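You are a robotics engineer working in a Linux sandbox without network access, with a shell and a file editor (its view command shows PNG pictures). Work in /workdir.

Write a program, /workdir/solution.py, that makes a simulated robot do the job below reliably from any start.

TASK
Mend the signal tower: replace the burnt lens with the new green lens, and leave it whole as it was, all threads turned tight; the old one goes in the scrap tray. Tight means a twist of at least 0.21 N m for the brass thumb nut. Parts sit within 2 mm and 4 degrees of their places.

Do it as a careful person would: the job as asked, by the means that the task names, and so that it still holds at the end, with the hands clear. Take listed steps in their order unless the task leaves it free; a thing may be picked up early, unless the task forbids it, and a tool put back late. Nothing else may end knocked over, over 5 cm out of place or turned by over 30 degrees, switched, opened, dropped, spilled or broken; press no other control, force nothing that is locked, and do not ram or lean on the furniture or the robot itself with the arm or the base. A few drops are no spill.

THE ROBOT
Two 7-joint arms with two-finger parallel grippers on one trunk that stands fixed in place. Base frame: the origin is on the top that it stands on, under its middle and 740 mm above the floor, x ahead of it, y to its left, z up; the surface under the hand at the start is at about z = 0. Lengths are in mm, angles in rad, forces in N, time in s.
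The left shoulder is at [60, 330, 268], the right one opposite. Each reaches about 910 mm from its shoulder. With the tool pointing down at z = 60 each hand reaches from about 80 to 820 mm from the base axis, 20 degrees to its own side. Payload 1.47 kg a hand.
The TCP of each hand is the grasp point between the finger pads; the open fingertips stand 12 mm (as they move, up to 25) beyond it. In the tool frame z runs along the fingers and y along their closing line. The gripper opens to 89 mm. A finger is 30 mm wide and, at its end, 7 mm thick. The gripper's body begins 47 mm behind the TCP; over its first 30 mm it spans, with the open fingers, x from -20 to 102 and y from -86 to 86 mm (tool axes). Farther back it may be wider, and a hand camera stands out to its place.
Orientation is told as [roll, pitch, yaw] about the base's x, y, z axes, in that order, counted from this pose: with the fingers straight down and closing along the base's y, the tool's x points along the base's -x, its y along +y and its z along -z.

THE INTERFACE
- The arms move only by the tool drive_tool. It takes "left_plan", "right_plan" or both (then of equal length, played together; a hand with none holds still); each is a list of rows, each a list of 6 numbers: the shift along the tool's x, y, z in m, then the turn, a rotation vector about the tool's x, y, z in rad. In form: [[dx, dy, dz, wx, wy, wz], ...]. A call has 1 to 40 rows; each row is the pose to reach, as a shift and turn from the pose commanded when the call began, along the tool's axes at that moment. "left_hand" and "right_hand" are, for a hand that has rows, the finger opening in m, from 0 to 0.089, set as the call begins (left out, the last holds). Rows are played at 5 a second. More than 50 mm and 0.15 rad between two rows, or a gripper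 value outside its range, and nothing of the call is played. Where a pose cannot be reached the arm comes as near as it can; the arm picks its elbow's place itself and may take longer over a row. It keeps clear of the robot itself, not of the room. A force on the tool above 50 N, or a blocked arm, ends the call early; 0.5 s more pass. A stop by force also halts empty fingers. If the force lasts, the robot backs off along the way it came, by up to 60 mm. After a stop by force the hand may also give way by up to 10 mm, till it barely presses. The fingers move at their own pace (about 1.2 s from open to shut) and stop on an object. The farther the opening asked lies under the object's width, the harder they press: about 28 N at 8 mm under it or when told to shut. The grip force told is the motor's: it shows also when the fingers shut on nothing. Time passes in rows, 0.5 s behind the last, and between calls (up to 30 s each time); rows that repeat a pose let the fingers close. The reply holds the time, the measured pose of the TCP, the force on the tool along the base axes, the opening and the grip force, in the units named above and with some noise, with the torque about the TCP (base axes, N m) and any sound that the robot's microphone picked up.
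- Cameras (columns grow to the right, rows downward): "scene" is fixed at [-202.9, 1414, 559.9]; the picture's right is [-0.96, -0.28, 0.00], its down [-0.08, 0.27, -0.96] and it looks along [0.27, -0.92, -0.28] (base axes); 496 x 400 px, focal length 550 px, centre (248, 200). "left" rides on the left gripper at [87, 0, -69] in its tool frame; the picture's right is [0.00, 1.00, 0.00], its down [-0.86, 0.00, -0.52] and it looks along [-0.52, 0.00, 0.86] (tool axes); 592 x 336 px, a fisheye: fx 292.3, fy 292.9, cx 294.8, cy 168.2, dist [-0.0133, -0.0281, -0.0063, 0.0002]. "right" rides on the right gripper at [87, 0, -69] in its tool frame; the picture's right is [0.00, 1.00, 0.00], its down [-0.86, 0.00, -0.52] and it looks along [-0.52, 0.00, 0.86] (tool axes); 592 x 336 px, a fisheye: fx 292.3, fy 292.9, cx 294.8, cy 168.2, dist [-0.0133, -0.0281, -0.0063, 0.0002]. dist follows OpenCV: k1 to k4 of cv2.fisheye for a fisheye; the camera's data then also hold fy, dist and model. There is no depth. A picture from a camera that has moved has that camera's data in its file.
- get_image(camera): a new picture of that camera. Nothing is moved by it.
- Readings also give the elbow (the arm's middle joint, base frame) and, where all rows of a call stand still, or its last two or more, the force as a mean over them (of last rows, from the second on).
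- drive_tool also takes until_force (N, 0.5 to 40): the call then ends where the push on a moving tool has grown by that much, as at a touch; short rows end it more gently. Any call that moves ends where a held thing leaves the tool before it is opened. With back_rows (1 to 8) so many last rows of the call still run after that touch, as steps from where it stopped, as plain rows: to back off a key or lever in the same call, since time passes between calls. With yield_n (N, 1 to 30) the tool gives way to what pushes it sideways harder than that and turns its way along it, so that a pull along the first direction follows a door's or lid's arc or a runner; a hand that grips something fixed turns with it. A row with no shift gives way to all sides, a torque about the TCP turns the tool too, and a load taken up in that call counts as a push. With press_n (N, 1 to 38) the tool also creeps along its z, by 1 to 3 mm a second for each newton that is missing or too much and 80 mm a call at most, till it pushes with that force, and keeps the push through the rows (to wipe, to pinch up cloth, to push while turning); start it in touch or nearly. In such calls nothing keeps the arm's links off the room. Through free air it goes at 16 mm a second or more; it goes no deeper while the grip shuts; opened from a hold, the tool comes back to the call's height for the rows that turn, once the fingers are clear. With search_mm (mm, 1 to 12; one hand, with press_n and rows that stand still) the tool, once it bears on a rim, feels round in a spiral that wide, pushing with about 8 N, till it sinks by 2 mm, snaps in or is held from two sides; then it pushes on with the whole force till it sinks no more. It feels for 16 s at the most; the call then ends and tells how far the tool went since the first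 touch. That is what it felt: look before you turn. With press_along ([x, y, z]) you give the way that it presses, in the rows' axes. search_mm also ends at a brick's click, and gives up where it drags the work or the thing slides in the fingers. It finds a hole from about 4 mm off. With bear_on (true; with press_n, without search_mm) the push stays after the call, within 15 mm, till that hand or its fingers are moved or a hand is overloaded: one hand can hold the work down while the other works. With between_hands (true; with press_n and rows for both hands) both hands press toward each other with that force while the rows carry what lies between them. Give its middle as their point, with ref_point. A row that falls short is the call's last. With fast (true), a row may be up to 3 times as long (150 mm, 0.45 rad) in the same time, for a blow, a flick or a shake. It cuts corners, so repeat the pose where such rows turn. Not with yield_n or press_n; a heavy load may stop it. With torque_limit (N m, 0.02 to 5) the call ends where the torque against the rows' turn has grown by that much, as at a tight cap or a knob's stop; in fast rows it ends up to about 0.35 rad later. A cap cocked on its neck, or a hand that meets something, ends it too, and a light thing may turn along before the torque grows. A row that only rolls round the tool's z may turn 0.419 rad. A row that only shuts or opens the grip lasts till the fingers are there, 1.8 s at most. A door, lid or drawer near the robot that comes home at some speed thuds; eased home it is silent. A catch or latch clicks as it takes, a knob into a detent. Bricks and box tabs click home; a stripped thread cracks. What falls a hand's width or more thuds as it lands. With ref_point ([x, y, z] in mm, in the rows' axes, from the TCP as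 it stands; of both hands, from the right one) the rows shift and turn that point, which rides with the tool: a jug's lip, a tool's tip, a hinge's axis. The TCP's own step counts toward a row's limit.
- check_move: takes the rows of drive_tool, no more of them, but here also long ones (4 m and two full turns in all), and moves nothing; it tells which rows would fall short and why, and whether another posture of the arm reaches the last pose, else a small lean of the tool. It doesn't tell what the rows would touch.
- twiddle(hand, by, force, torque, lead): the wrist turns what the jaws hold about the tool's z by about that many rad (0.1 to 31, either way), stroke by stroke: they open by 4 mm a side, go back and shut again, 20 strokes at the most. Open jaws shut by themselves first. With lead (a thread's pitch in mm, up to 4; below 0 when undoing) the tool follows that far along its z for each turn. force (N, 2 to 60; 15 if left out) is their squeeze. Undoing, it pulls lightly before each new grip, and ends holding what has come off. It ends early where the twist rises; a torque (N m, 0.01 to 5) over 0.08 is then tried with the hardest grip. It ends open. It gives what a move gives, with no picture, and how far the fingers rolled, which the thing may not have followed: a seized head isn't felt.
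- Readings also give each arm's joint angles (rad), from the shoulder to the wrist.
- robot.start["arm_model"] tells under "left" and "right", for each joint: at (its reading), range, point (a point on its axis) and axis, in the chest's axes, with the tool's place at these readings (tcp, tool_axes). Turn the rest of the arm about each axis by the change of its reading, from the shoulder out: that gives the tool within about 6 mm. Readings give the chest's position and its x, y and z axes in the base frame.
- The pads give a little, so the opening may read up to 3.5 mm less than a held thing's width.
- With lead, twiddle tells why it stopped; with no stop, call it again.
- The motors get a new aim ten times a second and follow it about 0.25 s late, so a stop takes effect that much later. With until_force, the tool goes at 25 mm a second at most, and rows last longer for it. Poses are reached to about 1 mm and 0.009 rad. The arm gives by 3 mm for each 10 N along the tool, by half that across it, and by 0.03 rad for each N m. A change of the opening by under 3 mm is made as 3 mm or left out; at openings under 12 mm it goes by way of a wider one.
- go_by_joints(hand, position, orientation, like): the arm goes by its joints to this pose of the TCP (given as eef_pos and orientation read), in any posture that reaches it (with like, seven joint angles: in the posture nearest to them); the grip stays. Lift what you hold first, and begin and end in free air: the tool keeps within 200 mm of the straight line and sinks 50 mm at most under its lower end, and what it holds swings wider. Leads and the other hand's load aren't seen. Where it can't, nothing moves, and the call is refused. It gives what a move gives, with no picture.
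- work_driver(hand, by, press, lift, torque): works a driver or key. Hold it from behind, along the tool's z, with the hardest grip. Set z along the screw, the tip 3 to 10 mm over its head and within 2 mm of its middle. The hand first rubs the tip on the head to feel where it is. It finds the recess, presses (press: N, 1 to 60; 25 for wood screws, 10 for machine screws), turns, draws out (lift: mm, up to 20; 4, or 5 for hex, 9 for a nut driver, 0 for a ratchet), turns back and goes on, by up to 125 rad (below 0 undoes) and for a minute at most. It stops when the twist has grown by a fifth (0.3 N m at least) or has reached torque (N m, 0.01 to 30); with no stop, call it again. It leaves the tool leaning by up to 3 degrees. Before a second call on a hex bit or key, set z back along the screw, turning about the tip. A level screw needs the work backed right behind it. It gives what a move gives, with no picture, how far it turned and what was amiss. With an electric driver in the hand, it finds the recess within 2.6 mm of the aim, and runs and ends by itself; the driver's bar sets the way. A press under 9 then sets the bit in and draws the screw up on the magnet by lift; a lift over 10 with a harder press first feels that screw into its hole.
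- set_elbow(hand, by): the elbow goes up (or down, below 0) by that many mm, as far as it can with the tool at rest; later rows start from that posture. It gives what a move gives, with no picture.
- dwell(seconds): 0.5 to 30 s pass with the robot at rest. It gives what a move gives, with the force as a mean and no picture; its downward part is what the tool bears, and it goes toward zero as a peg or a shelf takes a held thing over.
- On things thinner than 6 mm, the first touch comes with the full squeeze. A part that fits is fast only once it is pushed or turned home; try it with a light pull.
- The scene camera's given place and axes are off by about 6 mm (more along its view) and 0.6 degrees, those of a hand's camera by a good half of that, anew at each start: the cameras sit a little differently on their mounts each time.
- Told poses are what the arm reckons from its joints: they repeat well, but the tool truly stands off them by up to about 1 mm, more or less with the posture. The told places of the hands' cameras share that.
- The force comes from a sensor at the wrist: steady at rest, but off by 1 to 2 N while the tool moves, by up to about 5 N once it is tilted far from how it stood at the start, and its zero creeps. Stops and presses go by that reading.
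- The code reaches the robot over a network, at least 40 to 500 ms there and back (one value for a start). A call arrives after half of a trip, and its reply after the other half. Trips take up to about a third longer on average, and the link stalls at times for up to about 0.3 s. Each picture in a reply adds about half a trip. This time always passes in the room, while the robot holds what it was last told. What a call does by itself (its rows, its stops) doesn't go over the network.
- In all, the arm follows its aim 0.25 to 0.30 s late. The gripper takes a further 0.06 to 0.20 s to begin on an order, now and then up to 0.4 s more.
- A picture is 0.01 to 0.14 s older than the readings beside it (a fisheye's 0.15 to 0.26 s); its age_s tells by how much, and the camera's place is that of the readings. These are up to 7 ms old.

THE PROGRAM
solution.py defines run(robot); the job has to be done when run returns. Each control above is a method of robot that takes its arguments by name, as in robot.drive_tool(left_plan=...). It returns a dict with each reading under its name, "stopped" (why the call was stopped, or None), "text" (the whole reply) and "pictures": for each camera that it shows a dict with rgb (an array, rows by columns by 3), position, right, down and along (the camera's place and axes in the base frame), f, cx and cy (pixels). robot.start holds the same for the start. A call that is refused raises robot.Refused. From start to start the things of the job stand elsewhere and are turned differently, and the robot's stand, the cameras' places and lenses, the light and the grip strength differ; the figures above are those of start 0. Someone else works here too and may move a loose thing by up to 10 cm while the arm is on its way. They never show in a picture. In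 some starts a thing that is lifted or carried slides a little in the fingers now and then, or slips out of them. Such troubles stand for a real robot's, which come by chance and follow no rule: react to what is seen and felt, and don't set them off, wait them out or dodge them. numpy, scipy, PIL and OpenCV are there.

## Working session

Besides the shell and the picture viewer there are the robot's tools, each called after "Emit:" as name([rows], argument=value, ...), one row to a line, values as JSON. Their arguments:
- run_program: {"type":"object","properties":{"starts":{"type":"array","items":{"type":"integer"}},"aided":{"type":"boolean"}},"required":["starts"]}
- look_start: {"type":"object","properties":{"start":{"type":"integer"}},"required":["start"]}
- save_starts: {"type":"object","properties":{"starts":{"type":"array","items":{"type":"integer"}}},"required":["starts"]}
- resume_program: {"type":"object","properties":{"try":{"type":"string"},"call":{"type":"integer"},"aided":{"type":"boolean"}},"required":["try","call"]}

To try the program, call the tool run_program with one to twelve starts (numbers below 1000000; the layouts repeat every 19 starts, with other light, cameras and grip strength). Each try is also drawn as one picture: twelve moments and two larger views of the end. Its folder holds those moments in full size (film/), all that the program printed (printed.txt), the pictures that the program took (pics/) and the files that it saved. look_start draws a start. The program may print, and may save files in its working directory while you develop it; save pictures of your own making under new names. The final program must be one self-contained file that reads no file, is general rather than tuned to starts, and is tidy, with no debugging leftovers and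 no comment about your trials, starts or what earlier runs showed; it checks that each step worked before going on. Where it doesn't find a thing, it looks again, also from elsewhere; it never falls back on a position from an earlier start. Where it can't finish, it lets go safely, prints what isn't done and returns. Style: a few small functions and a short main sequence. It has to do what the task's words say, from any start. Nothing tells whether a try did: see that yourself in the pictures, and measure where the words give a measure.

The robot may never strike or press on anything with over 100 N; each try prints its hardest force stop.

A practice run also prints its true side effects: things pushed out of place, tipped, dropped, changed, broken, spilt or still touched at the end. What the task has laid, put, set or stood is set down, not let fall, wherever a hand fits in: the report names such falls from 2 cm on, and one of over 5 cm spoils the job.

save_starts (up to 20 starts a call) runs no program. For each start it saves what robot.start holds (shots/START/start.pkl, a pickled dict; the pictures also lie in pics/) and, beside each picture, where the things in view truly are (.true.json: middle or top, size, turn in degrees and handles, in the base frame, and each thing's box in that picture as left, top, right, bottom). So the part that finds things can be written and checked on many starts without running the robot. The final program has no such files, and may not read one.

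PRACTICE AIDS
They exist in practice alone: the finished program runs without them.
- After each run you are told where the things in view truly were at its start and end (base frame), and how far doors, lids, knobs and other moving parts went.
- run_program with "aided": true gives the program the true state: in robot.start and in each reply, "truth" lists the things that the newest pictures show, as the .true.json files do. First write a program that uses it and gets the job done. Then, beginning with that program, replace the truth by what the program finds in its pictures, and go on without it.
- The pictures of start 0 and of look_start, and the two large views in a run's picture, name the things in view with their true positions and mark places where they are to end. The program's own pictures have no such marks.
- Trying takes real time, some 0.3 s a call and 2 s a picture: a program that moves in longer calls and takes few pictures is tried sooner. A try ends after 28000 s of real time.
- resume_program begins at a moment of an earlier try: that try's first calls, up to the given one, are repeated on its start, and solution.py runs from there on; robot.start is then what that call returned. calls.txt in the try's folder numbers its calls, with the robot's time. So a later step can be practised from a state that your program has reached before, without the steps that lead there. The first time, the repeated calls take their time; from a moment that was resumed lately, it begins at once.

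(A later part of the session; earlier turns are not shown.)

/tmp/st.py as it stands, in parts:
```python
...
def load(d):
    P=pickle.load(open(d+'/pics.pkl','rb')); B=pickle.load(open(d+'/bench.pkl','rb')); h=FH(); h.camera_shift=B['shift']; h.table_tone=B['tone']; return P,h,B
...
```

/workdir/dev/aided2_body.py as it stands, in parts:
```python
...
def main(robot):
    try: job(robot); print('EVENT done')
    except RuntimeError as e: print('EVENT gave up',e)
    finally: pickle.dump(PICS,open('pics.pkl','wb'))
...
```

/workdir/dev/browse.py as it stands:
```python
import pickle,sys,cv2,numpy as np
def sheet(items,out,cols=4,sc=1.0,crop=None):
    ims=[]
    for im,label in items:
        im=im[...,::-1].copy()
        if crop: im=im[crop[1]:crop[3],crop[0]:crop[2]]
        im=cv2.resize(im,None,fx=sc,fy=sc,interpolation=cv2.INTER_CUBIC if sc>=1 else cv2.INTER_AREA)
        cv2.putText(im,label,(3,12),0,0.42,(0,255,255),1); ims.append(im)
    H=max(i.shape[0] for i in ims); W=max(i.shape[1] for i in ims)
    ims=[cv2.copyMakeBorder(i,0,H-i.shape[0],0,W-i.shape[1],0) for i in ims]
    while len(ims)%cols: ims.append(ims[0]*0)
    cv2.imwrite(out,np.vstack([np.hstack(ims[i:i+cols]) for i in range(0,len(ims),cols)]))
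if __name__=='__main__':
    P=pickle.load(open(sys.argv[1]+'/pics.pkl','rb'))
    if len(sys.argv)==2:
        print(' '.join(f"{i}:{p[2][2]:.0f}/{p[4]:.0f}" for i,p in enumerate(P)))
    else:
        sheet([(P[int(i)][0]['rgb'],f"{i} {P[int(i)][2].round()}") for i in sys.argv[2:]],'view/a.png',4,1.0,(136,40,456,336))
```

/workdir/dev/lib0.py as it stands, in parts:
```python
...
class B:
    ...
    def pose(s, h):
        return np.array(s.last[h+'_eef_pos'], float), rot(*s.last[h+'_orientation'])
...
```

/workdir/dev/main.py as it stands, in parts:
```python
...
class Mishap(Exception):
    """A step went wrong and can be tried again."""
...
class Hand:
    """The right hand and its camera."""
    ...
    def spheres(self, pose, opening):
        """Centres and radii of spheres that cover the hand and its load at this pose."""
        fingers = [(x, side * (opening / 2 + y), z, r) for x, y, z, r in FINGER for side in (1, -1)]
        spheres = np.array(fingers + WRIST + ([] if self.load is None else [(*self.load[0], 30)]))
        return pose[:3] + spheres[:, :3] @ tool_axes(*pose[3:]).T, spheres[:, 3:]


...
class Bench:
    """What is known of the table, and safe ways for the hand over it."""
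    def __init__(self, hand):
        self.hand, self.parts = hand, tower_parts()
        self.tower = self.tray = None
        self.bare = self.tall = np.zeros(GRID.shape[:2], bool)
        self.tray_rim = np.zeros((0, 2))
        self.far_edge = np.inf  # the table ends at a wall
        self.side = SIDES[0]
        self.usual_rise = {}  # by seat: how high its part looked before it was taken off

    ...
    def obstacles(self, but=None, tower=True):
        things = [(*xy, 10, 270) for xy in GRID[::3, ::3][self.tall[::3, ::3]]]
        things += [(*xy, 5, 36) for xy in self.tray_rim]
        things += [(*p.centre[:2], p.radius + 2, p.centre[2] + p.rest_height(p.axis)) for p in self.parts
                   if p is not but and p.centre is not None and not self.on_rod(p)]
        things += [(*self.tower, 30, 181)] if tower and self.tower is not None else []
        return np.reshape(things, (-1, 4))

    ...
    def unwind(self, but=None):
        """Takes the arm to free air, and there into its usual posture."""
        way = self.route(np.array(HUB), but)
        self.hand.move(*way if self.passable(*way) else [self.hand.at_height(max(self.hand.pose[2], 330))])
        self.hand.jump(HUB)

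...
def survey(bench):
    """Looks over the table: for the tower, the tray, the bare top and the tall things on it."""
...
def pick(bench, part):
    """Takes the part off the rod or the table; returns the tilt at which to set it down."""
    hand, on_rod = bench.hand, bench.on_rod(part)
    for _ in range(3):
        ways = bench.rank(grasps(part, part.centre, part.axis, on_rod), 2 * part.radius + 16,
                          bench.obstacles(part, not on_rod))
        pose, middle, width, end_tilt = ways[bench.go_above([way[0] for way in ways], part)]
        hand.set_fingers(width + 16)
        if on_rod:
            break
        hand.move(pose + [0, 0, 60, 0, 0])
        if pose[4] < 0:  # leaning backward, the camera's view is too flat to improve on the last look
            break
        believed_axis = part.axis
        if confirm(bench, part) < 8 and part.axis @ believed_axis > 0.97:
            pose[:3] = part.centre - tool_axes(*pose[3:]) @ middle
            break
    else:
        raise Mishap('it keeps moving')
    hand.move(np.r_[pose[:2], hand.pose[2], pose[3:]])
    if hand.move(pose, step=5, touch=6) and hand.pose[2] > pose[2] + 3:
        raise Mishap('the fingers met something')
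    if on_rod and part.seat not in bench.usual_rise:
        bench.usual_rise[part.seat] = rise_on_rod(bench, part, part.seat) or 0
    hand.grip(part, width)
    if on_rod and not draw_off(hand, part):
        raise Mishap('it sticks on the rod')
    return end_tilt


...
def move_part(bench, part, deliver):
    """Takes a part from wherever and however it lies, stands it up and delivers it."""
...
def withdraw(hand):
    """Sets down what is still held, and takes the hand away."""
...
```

Emit:
run_program(starts=[1002,1005,1008,1013,1016,1018,1019,2003,2010,2021,2029])

```text
start 1002: the program ran to its end; ended at 1102 s after 463 calls; force stops 0; side effects: none; picture: runs/045_start1002/film.png
truly, at the start (base frame, mm): green lens middle [103.0, -129.0, 20.0], turned 79.0 degrees; orange lens middle [185.0, 200.0, 96.0], turned -90.0 degrees; red lens middle [185.0, 200.0, 132.0], turned -90.0 degrees; grey tower cover middle [185.0, 200.0, 157.0], turned -90.0 degrees; brass thumb nut middle [185.0, 200.0, 173.0], turned -90.0 degrees; burnt lens middle [185.0, 200.0, 60.0], turned -90.0 degrees; scrap tray top [171.0, 16.0, 4.0], turned 129.0 degrees; scrap tray middle [171.0, 16.0, 18.0], turned 129.0 degrees; leaflet middle [407.0, 403.0, 133.0], turned -86.0 degrees
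truly, at the end (base frame, mm): green lens middle [185.0, 201.0, 60.0], turned 0.0 degrees; orange lens middle [184.0, 200.0, 96.0], turned -89.0 degrees; red lens middle [185.0, 200.0, 132.0], turned -100.0 degrees; grey tower cover middle [185.0, 199.0, 157.0], turned -81.0 degrees; brass thumb nut middle [185.0, 200.0, 173.0], turned -76.0 degrees; burnt lens middle [169.0, 13.0, 24.0], turned -22.0 degrees; scrap tray top [171.0, 16.0, 4.0], turned 129.0 degrees; scrap tray middle [171.0, 16.0, 18.0], turned 129.0 degrees; leaflet middle [407.0, 403.0, 133.0], turned -86.0 degrees
The red lens: it slipped out of the fingers; trying again.
The nut: the fingers did not close on it; trying again.
The nut: it slipped out of the fingers; trying again.
The tower is mended.

start 1005: the program ran to its end; ended at 886 s after 333 calls; force stops 0; side effects: none; picture: runs/045_start1005/film.png
truly, at the start (base frame, mm): green lens middle [162.0, 68.0, 20.0], turned -140.0 degrees; orange lens middle [185.0, 200.0, 96.0], turned -90.0 degrees; red lens middle [185.0, 200.0, 132.0], turned -90.0 degrees; grey tower cover middle [185.0, 200.0, 157.0], turned -90.0 degrees; brass thumb nut middle [185.0, 200.0, 173.0], turned -90.0 degrees; burnt lens middle [185.0, 200.0, 60.0], turned -90.0 degrees; scrap tray top [124.0, -99.0, 4.0], turned -82.0 degrees; leaflet middle [375.0, 552.0, 133.0], turned -94.0 degrees
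truly, at the end (base frame, mm): green lens middle [185.0, 200.0, 60.0], turned -140.0 degrees; orange lens middle [185.0, 200.0, 96.0], turned -91.0 degrees; red lens middle [186.0, 200.0, 132.0], turned -90.0 degrees; grey tower cover middle [185.0, 200.0, 157.0], turned -112.0 degrees; brass thumb nut middle [185.0, 200.0, 173.0], turned -13.0 degrees; burnt lens middle [123.0, -98.0, 24.0], turned -56.0 degrees; scrap tray top [124.0, -99.0, 4.0], turned -82.0 degrees; leaflet middle [375.0, 552.0, 133.0], turned -94.0 degrees; scrap tray middle [124.0, -99.0, 18.0], turned -82.0 degrees
The tower is mended.

start 1008: the program ran to its end; ended at 905 s after 334 calls; force stops 0; side effects: none; picture: runs/045_start1008/film.png
truly, at the start (base frame, mm): green lens middle [150.0, -129.0, 20.0], turned -4.0 degrees; orange lens middle [185.0, 150.0, 96.0], turned -90.0 degrees; red lens middle [185.0, 150.0, 132.0], turned -90.0 degrees; grey tower cover middle [185.0, 150.0, 157.0], turned -90.0 degrees; brass thumb nut middle [185.0, 150.0, 173.0], turned -90.0 degrees; burnt lens middle [185.0, 150.0, 60.0], turned -90.0 degrees; scrap tray top [290.0, -143.0, 4.0], turned -99.0 degrees; scrap tray middle [290.0, -143.0, 18.0], turned -99.0 degrees
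truly, at the end (base frame, mm): green lens middle [185.0, 151.0, 60.0], turned -39.0 degrees; orange lens middle [185.0, 151.0, 96.0], turned -90.0 degrees; red lens middle [185.0, 150.0, 132.0], turned -90.0 degrees; grey tower cover middle [184.0, 150.0, 157.0], turned -90.0 degrees; brass thumb nut middle [185.0, 150.0, 173.0], turned -1.0 degrees; burnt lens middle [292.0, -142.0, 24.0], turned -45.0 degrees; scrap tray top [290.0, -143.0, 4.0], turned -99.0 degrees; leaflet middle [411.0, 466.0, 133.0], turned -88.0 degrees; scrap tray middle [290.0, -143.0, 18.0], turned -99.0 degrees
The tower is mended.

start 1013: the program ran to its end; ended at 1100 s after 385 calls; force stops 0; side effects: none; picture: runs/045_start1013/film.png
truly, at the start (base frame, mm): green lens middle [177.0, -246.0, 20.0], turned 12.0 degrees; orange lens middle [185.0, 0.0, 96.0], turned -90.0 degrees; red lens middle [185.0, 0.0, 132.0], turned -90.0 degrees; grey tower cover middle [185.0, 0.0, 157.0], turned -90.0 degrees; brass thumb nut middle [185.0, 0.0, 173.0], turned -90.0 degrees; burnt lens middle [185.0, 0.0, 60.0], turned -90.0 degrees; scrap tray top [293.0, -157.0, 4.0], turned -101.0 degrees; scrap tray middle [293.0, -157.0, 18.0], turned -101.0 degrees
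truly, at the end (base frame, mm): green lens middle [185.0, 0.0, 60.0], turned -44.0 degrees; orange lens middle [185.0, 0.0, 96.0], turned -91.0 degrees; red lens middle [185.0, 1.0, 132.0], turned -90.0 degrees; grey tower cover middle [186.0, 0.0, 157.0], turned -90.0 degrees; brass thumb nut middle [185.0, 0.0, 173.0], turned -171.0 degrees; burnt lens middle [294.0, -156.0, 24.0], turned -45.0 degrees; scrap tray top [293.0, -157.0, 4.0], turned -101.0 degrees; scrap tray middle [293.0, -157.0, 18.0], turned -101.0 degrees; leaflet middle [318.0, 322.0, 133.0], turned -107.0 degrees
The red lens: the fingers met something; trying again.
The tower is mended.

start 1016: the program ran to its end; ended at 1247 s after 562 calls; force stops 0; side effects: none; picture: runs/045_start1016/film.png
truly, at the start (base frame, mm): green lens middle [172.0, -203.0, 20.0], turned 166.0 degrees; orange lens middle [185.0, 0.0, 96.0], turned -90.0 degrees; red lens middle [185.0, 0.0, 132.0], turned -90.0 degrees; grey tower cover middle [185.0, 0.0, 157.0], turned -90.0 degrees; brass thumb nut middle [185.0, 0.0, 173.0], turned -90.0 degrees; burnt lens middle [185.0, 0.0, 60.0], turned -90.0 degrees; scrap tray top [303.0, -136.0, 4.0], turned -177.0 degrees; leaflet middle [298.0, 294.0, 133.0], turned -95.0 degrees; scrap tray middle [303.0, -136.0, 18.0], turned -177.0 degrees
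truly, at the end (base frame, mm): green lens middle [185.0, 0.0, 60.0], turned 106.0 degrees; orange lens middle [184.0, 0.0, 96.0], turned -91.0 degrees; red lens middle [185.0, 1.0, 132.0], turned -94.0 degrees; grey tower cover middle [185.0, 0.0, 157.0], turned -89.0 degrees; brass thumb nut middle [185.0, 0.0, 173.0], turned -70.0 degrees; burnt lens middle [302.0, -134.0, 24.0], turned -96.0 degrees; scrap tray top [303.0, -136.0, 4.0], turned -177.0 degrees; scrap tray middle [303.0, -136.0, 18.0], turned -177.0 degrees; leaflet middle [298.0, 294.0, 133.0], turned -95.0 degrees
The nut: it slipped out of the fingers; trying again.
The burnt lens: it slipped out of the fingers; trying again.
The nut: it slipped out of the fingers; trying again.
The tower is mended.

start 1018: the program ran to its end; ended at 908 s after 337 calls; force stops 0; side effects: none; picture: runs/045_start1018/film.png
truly, at the start (base frame, mm): green lens middle [327.0, 186.0, 20.0], turned 175.0 degrees; orange lens middle [185.0, 200.0, 96.0], turned -90.0 degrees; red lens middle [185.0, 200.0, 132.0], turned -90.0 degrees; grey tower cover middle [185.0, 200.0, 157.0], turned -90.0 degrees; brass thumb nut middle [185.0, 200.0, 173.0], turned -90.0 degrees; burnt lens middle [185.0, 200.0, 60.0], turned -90.0 degrees; scrap tray top [216.0, -72.0, 4.0], turned -52.0 degrees; leaflet middle [327.0, 576.0, 133.0], turned -105.0 degrees; scrap tray middle [216.0, -72.0, 18.0], turned -52.0 degrees
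truly, at the end (base frame, mm): green lens middle [185.0, 200.0, 60.0], turned 176.0 degrees; orange lens middle [185.0, 201.0, 96.0], turned -90.0 degrees; red lens middle [185.0, 200.0, 132.0], turned -90.0 degrees; grey tower cover middle [186.0, 200.0, 157.0], turned -90.0 degrees; brass thumb nut middle [185.0, 200.0, 173.0], turned -14.0 degrees; burnt lens middle [216.0, -70.0, 24.0], turned -23.0 degrees; scrap tray top [216.0, -72.0, 4.0], turned -52.0 degrees; leaflet middle [327.0, 576.0, 133.0], turned -105.0 degrees; scrap tray middle [216.0, -72.0, 18.0], turned -52.0 degrees
The tower is mended.

start 1019: the program ran to its end; ended at 1030 s after 336 calls; force stops 0; side effects: none; picture: runs/045_start1019/film.png
truly, at the start (base frame, mm): green lens middle [118.0, 66.0, 20.0], turned -110.0 degrees; orange lens middle [185.0, 200.0, 96.0], turned -90.0 degrees; red lens middle [185.0, 200.0, 132.0], turned -90.0 degrees; grey tower cover middle [185.0, 200.0, 157.0], turned -90.0 degrees; brass thumb nut middle [185.0, 200.0, 173.0], turned -90.0 degrees; burnt lens middle [185.0, 200.0, 60.0], turned -90.0 degrees; scrap tray top [136.0, -160.0, 4.0], turned 81.0 degrees; leaflet middle [409.0, 429.0, 133.0], turned -86.0 degrees
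truly, at the end (base frame, mm): green lens middle [185.0, 200.0, 60.0], turned -143.0 degrees; orange lens middle [185.0, 201.0, 96.0], turned -90.0 degrees; red lens middle [185.0, 200.0, 132.0], turned -90.0 degrees; grey tower cover middle [185.0, 200.0, 157.0], turned -78.0 degrees; brass thumb nut middle [185.0, 200.0, 173.0], turned -28.0 degrees; burnt lens middle [135.0, -161.0, 24.0], turned -45.0 degrees; scrap tray top [136.0, -160.0, 4.0], turned 81.0 degrees; leaflet middle [409.0, 429.0, 133.0], turned -86.0 degrees
The tower is mended.

start 2003: the program ran to its end; ended at 989 s after 323 calls; force stops 0; side effects: none; picture: runs/045_start2003/film.png
truly, at the start (base frame, mm): green lens middle [131.0, 72.0, 20.0], turned 105.0 degrees; orange lens middle [185.0, 200.0, 96.0], turned -90.0 degrees; red lens middle [185.0, 200.0, 132.0], turned -90.0 degrees; grey tower cover middle [185.0, 200.0, 157.0], turned -90.0 degrees; brass thumb nut middle [185.0, 200.0, 173.0], turned -90.0 degrees; burnt lens middle [185.0, 200.0, 60.0], turned -90.0 degrees; scrap tray top [152.0, -109.0, 4.0], turned -150.0 degrees; leaflet middle [361.0, 550.0, 133.0], turned -105.0 degrees; scrap tray middle [152.0, -109.0, 18.0], turned -150.0 degrees
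truly, at the end (base frame, mm): green lens middle [185.0, 200.0, 60.0], turned 82.0 degrees; orange lens middle [185.0, 200.0, 96.0], turned -91.0 degrees; red lens middle [185.0, 200.0, 132.0], turned -79.0 degrees; grey tower cover middle [186.0, 200.0, 157.0], turned -90.0 degrees; brass thumb nut middle [185.0, 200.0, 173.0], turned -7.0 degrees; burnt lens middle [152.0, -107.0, 24.0], turned -68.0 degrees; scrap tray top [152.0, -109.0, 4.0], turned -150.0 degrees; leaflet middle [361.0, 550.0, 133.0], turned -105.0 degrees; scrap tray middle [152.0, -109.0, 18.0], turned -150.0 degrees
The tower is mended.

start 2010: the program ran to its end; ended at 979 s after 415 calls; force stops 0; side effects: none; picture: runs/045_start2010/film.png
truly, at the start (base frame, mm): green lens middle [21.0, -117.0, 20.0], turned -63.0 degrees; orange lens middle [135.0, 150.0, 96.0], turned -90.0 degrees; red lens middle [135.0, 150.0, 132.0], turned -90.0 degrees; grey tower cover middle [135.0, 150.0, 157.0], turned -90.0 degrees; brass thumb nut middle [135.0, 150.0, 173.0], turned -90.0 degrees; burnt lens middle [135.0, 150.0, 60.0], turned -90.0 degrees; scrap tray top [154.0, -5.0, 4.0], turned 160.0 degrees; leaflet middle [332.0, 444.0, 133.0], turned -89.0 degrees
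truly, at the end (base frame, mm): green lens middle [135.0, 150.0, 60.0], turned -131.0 degrees; orange lens middle [135.0, 150.0, 96.0], turned -90.0 degrees; red lens middle [134.0, 150.0, 132.0], turned -103.0 degrees; grey tower cover middle [135.0, 150.0, 157.0], turned -74.0 degrees; brass thumb nut middle [135.0, 150.0, 173.0], turned 43.0 degrees; burnt lens middle [153.0, -6.0, 24.0], turned 11.0 degrees; scrap tray top [154.0, -5.0, 4.0], turned 160.0 degrees; scrap tray middle [154.0, -5.0, 18.0], turned 160.0 degrees; leaflet middle [332.0, 444.0, 133.0], turned -89.0 degrees
The red lens: it slipped out of the fingers; trying again.
The cover: it slipped out of the fingers; trying again.
The tower is mended.

start 2021: the program ran to its end; ended at 1439 s after 758 calls; force stops 0; side effects: none; picture: runs/045_start2021/film.png
truly, at the start (base frame, mm): green lens middle [103.0, 136.0, 20.0], turned -165.0 degrees; orange lens middle [135.0, 50.0, 96.0], turned -90.0 degrees; red lens middle [135.0, 50.0, 132.0], turned -90.0 degrees; grey tower cover middle [135.0, 50.0, 157.0], turned -90.0 degrees; brass thumb nut middle [135.0, 50.0, 173.0], turned -90.0 degrees; burnt lens middle [135.0, 50.0, 60.0], turned -90.0 degrees; scrap tray top [48.0, -160.0, 4.0], turned 25.0 degrees; leaflet middle [321.0, 406.0, 133.0], turned -92.0 degrees
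truly, at the end (base frame, mm): green lens middle [135.0, 51.0, 60.0], turned -95.0 degrees; orange lens middle [276.0, -124.0, 20.0], turned -90.0 degrees; red lens middle [336.0, -107.0, 20.0], turned -87.0 degrees; grey tower cover middle [200.0, -79.0, 9.0], turned -67.0 degrees; brass thumb nut middle [275.0, 40.0, 8.0], turned 141.0 degrees; burnt lens middle [48.0, -160.0, 24.0], turned 101.0 degrees; scrap tray top [48.0, -160.0, 4.0], turned 25.0 degrees; leaflet middle [321.0, 406.0, 133.0], turned -92.0 degrees; scrap tray middle [48.0, -160.0, 18.0], turned 25.0 degrees
The orange lens: the fingers met something; trying again.
The orange lens: the fingers met something; trying again.
The orange lens: the fingers met something; trying again.
The orange lens: the fingers met something; trying again.
The orange lens: the fingers met something; trying again.
The orange lens: the fingers met something; trying again.
The orange lens: the fingers met something; trying again.
The orange lens: the fingers met something; trying again.
The orange lens: the fingers met something; trying again.
The orange lens: the fingers met something; trying again.
The orange lens: the fingers met something; trying again.
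The orange lens: the fingers met something; trying again.
The orange lens: the fingers met something; trying again.
The orange lens: the fingers met something; trying again.
Stopped, as the orange lens could not be moved. Not done: fit the orange lens; fit the red lens; fit the cover; fit and tighten the nut

start 2029: the program ran to its end; ended at 1012 s after 376 calls; force stops 0; side effects: none; picture: runs/045_start2029/film.png
truly, at the start (base frame, mm): green lens middle [21.0, -117.0, 20.0], turned -63.0 degrees; orange lens middle [135.0, 150.0, 96.0], turned -90.0 degrees; red lens middle [135.0, 150.0, 132.0], turned -90.0 degrees; grey tower cover middle [135.0, 150.0, 157.0], turned -90.0 degrees; brass thumb nut middle [135.0, 150.0, 173.0], turned -90.0 degrees; burnt lens middle [135.0, 150.0, 60.0], turned -90.0 degrees; scrap tray top [154.0, -5.0, 4.0], turned 160.0 degrees; leaflet middle [332.0, 444.0, 133.0], turned -89.0 degrees
truly, at the end (base frame, mm): green lens middle [135.0, 150.0, 60.0], turned -131.0 degrees; orange lens middle [135.0, 151.0, 96.0], turned -89.0 degrees; red lens middle [135.0, 150.0, 132.0], turned -93.0 degrees; grey tower cover middle [135.0, 150.0, 157.0], turned -68.0 degrees; brass thumb nut middle [135.0, 150.0, 173.0], turned 25.0 degrees; burnt lens middle [153.0, -5.0, 24.0], turned 7.0 degrees; scrap tray top [154.0, -5.0, 4.0], turned 160.0 degrees; scrap tray middle [154.0, -5.0, 18.0], turned 160.0 degrees; leaflet middle [332.0, 444.0, 133.0], turned -89.0 degrees
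The cover: it slipped out of the fingers; trying again.
The tower is mended.
```

```bash
cd /workdir; ls runs/045_start2021/pics | grep png | wc -l; ls runs/045_start2021/pics | grep png | sed -n '20,40p' | tr '\n' ' '; python - <<'E'
import sys,glob; sys.path.insert(0,'dev')
from browse import sheet
import cv2
F=sorted(glob.glob('runs/045_start2021/pics/*right.png'))
idx=[i for i in (17,19,21,23,27,28,35,len(F)-1) if i<len(F)]
sheet([(cv2.imread(F[i])[...,::-1].copy(),F[i].split('/')[-1]) for i in idx],'view/a.png',2,1)
E
cat dev/main.py dev/trace.py > solution.py
```

```text
126
097_right.png 164_right.png 172_right.png 183_right.png 190_right.png 201_right.png 209_right.png 219_right.png 227_right.png 239_right.png 241_right.png 265_right.png 277_right.png 284_right.png 297_right.png 303_right.png 315_right.png 319_right.png 323_right.png 327_right.png 331_right.png 
```

View /workdir/view/a.png

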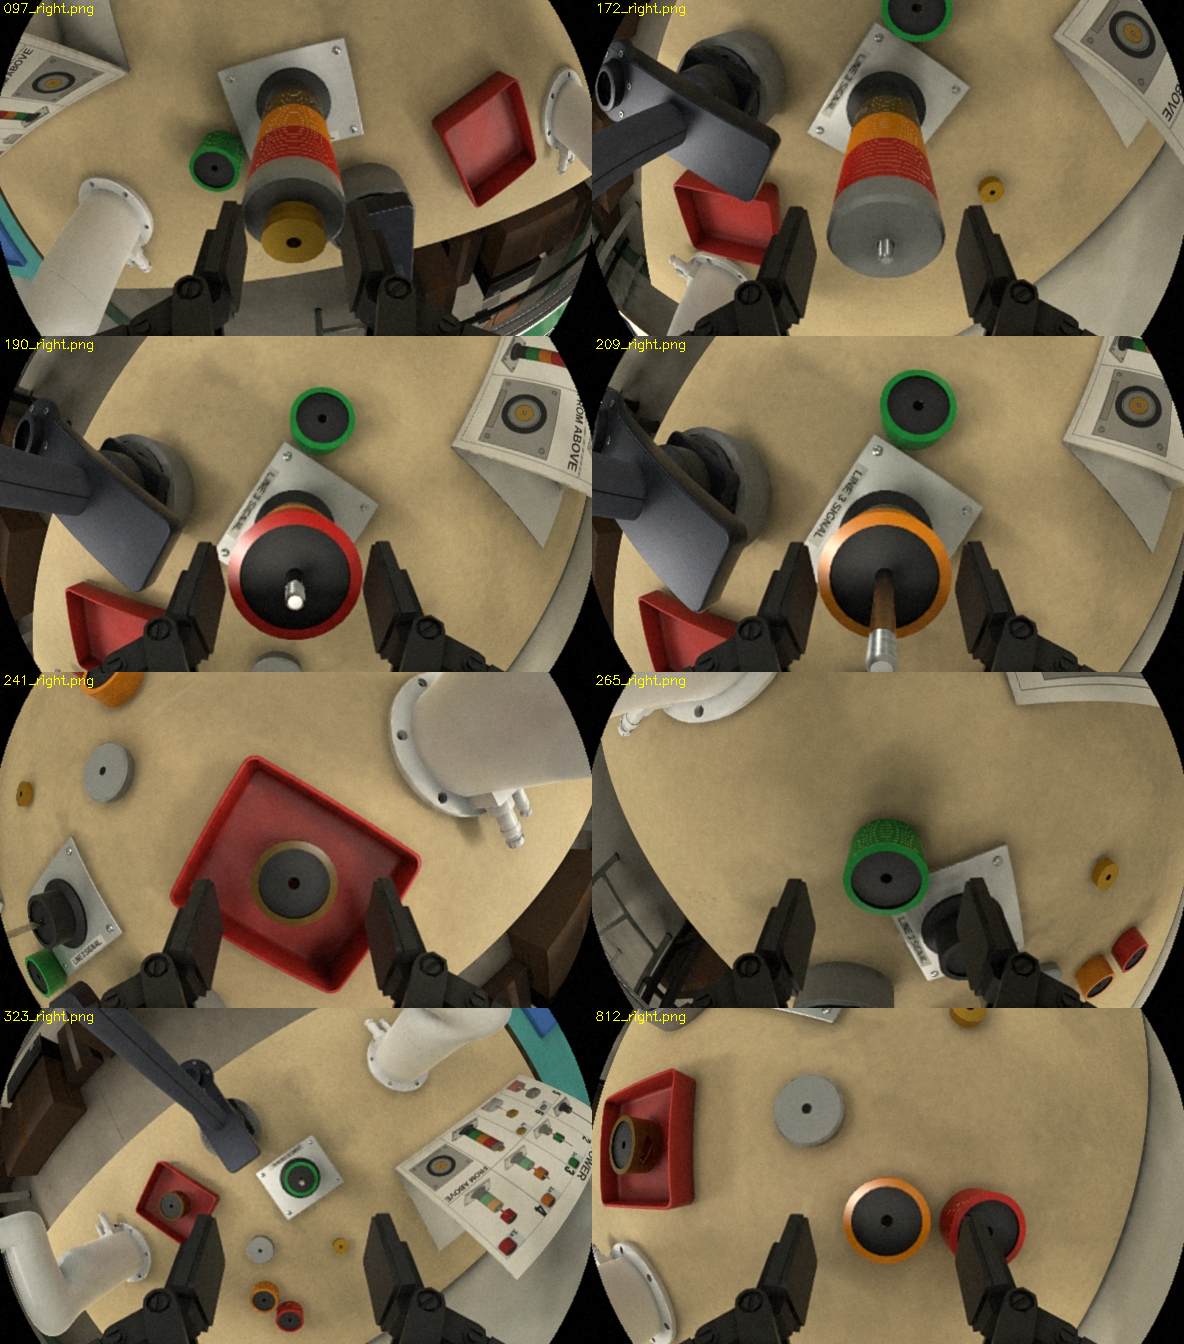

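Emit:
run_program(starts=[2021], aided=true)

```text
start 2021: the program ran to its end; ended at 1035 s after 372 calls; force stops 0; side effects: none; picture: runs/046_start2021/film.png
truly, at the start (base frame, mm): green lens middle [103.0, 136.0, 20.0], turned -165.0 degrees; orange lens middle [135.0, 50.0, 96.0], turned -90.0 degrees; red lens middle [135.0, 50.0, 132.0], turned -90.0 degrees; grey tower cover middle [135.0, 50.0, 157.0], turned -90.0 degrees; brass thumb nut middle [135.0, 50.0, 173.0], turned -90.0 degrees; burnt lens middle [135.0, 50.0, 60.0], turned -90.0 degrees; scrap tray top [48.0, -160.0, 4.0], turned 25.0 degrees; leaflet middle [321.0, 406.0, 133.0], turned -92.0 degrees
truly, at the end (base frame, mm): green lens middle [135.0, 51.0, 60.0], turned -97.0 degrees; orange lens middle [135.0, 50.0, 96.0], turned -91.0 degrees; red lens middle [135.0, 49.0, 132.0], turned -92.0 degrees; grey tower cover middle [135.0, 49.0, 157.0], turned -91.0 degrees; brass thumb nut middle [135.0, 50.0, 173.0], turned 23.0 degrees; burnt lens middle [47.0, -160.0, 24.0], turned 101.0 degrees; scrap tray top [48.0, -160.0, 4.0], turned 25.0 degrees; leaflet middle [321.0, 406.0, 133.0], turned -92.0 degrees; scrap tray middle [48.0, -160.0, 18.0], turned 25.0 degrees
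The tower is mended.
```

```bash
cd /workdir; python - <<'E'
s=open('dev/main.py').read()
def rep(a,b):
    global s
    assert s.count(a)==1,(s.count(a),a)
    s=s.replace(a,b)
rep('''        self.far_edge = np.inf  # the table ends at a wall
''','''        self.snags = []         # where the fingertips met something on their way to a part
        self.far_edge = np.inf  # the table ends at a wall
''')
rep('''        things += [(*xy, 5, 36) for xy in self.tray_rim]
''','''        things += [(*xy, 5, 36) for xy in self.tray_rim] + [(x, y, 8, z) for x, y, z in self.snags]
''')
rep('''        raise Mishap('the fingers met something')
''','''        bench.snags.extend(hand.spheres(hand.pose, hand.gap)[0][:4])
        raise Mishap('the fingers met something')
    bench.snags.clear()
''')
rep('''"""Centres and radii of spheres that cover the hand and its load at this pose."""''',
    '''"""Centres and radii of spheres that cover the hand (four fingertip ones first) and its load."""''')
open('dev/main.py','w').write(s)
E
grep -h "SEE confirm red\|SEE cal" runs/046_start2021/log.txt | cut -c1-100
python - <<'E'
import pickle; B=pickle.load(open('/workdir/runs/046_start2021/bench.pkl','rb'))
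open('/tmp/p2021.py','w').write('''

def probe(robot):
    b=Bench(Hand(robot)); h=b.hand; nut,cover,red,orange,burnt,green=b.parts
    b.tower=np.array(%r); h.camera_shift=np.array(%r); h.table_tone=np.array(%r,np.float32); b.usual_rise=%r
    for p,c in ((nut,(275,40,7.5)),(cover,(200,-79,9)),(red,(320,-35,20)),(orange,(276,-124,20)),(burnt,(48,-160,24)),(green,(*b.tower,60))): p.centre=np.array(c,float)
    b.unwind(); survey(b)
    for p in (orange,red,cover): move_part(b,p,mount)
    withdraw(h)
'''%(B['tower'].tolist(),B['shift'].tolist(),B['tone'].tolist(),{k:float(v) for k,v in B['rise'].items()}))
E
cat dev/main.py dev/trace.py /tmp/p2021.py > solution.py
```

```text
SEE cal [135.52  49.48] [ 0.87  1.25 -5.17]
SEE confirm red lens [170.16 -94.89  20.09] [0. 0. 1.] moved 0.5 q 0.71 err [ 1.16 -0.89  0.09] tilt
SEE confirm red lens [169.91 -94.89  20.09] [0. 0. 1.] moved 0.2 q 0.71 err [ 0.91 -0.89  0.09] tilt
```

Emit:
resume_program(try="045_start2021", call=758, aided=true)

```text
start 2021: the program ran to its end; ended at 1704 s after 148 calls; force stops 0; side effects: none; picture: runs/047_start2021/film.png
truly, at the start (base frame, mm): green lens middle [103.0, 136.0, 20.0], turned -165.0 degrees; orange lens middle [135.0, 50.0, 96.0], turned -90.0 degrees; red lens middle [135.0, 50.0, 132.0], turned -90.0 degrees; grey tower cover middle [135.0, 50.0, 157.0], turned -90.0 degrees; brass thumb nut middle [135.0, 50.0, 173.0], turned -90.0 degrees; burnt lens middle [135.0, 50.0, 60.0], turned -90.0 degrees; scrap tray top [48.0, -160.0, 4.0], turned 25.0 degrees; leaflet middle [321.0, 406.0, 133.0], turned -92.0 degrees
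truly, at the end (base frame, mm): green lens middle [135.0, 50.0, 60.0], turned -95.0 degrees; orange lens middle [135.0, 50.0, 96.0], turned -158.0 degrees; red lens middle [136.0, 50.0, 132.0], turned -87.0 degrees; grey tower cover middle [136.0, 50.0, 157.0], turned -90.0 degrees; brass thumb nut middle [275.0, 40.0, 8.0], turned 141.0 degrees; burnt lens middle [48.0, -160.0, 24.0], turned 101.0 degrees; scrap tray top [48.0, -160.0, 4.0], turned 25.0 degrees; leaflet middle [321.0, 406.0, 133.0], turned -92.0 degrees; scrap tray middle [48.0, -160.0, 18.0], turned 25.0 degrees
The orange lens: the fingers met something; trying again.
The red lens: it is not where it was; trying again.
```

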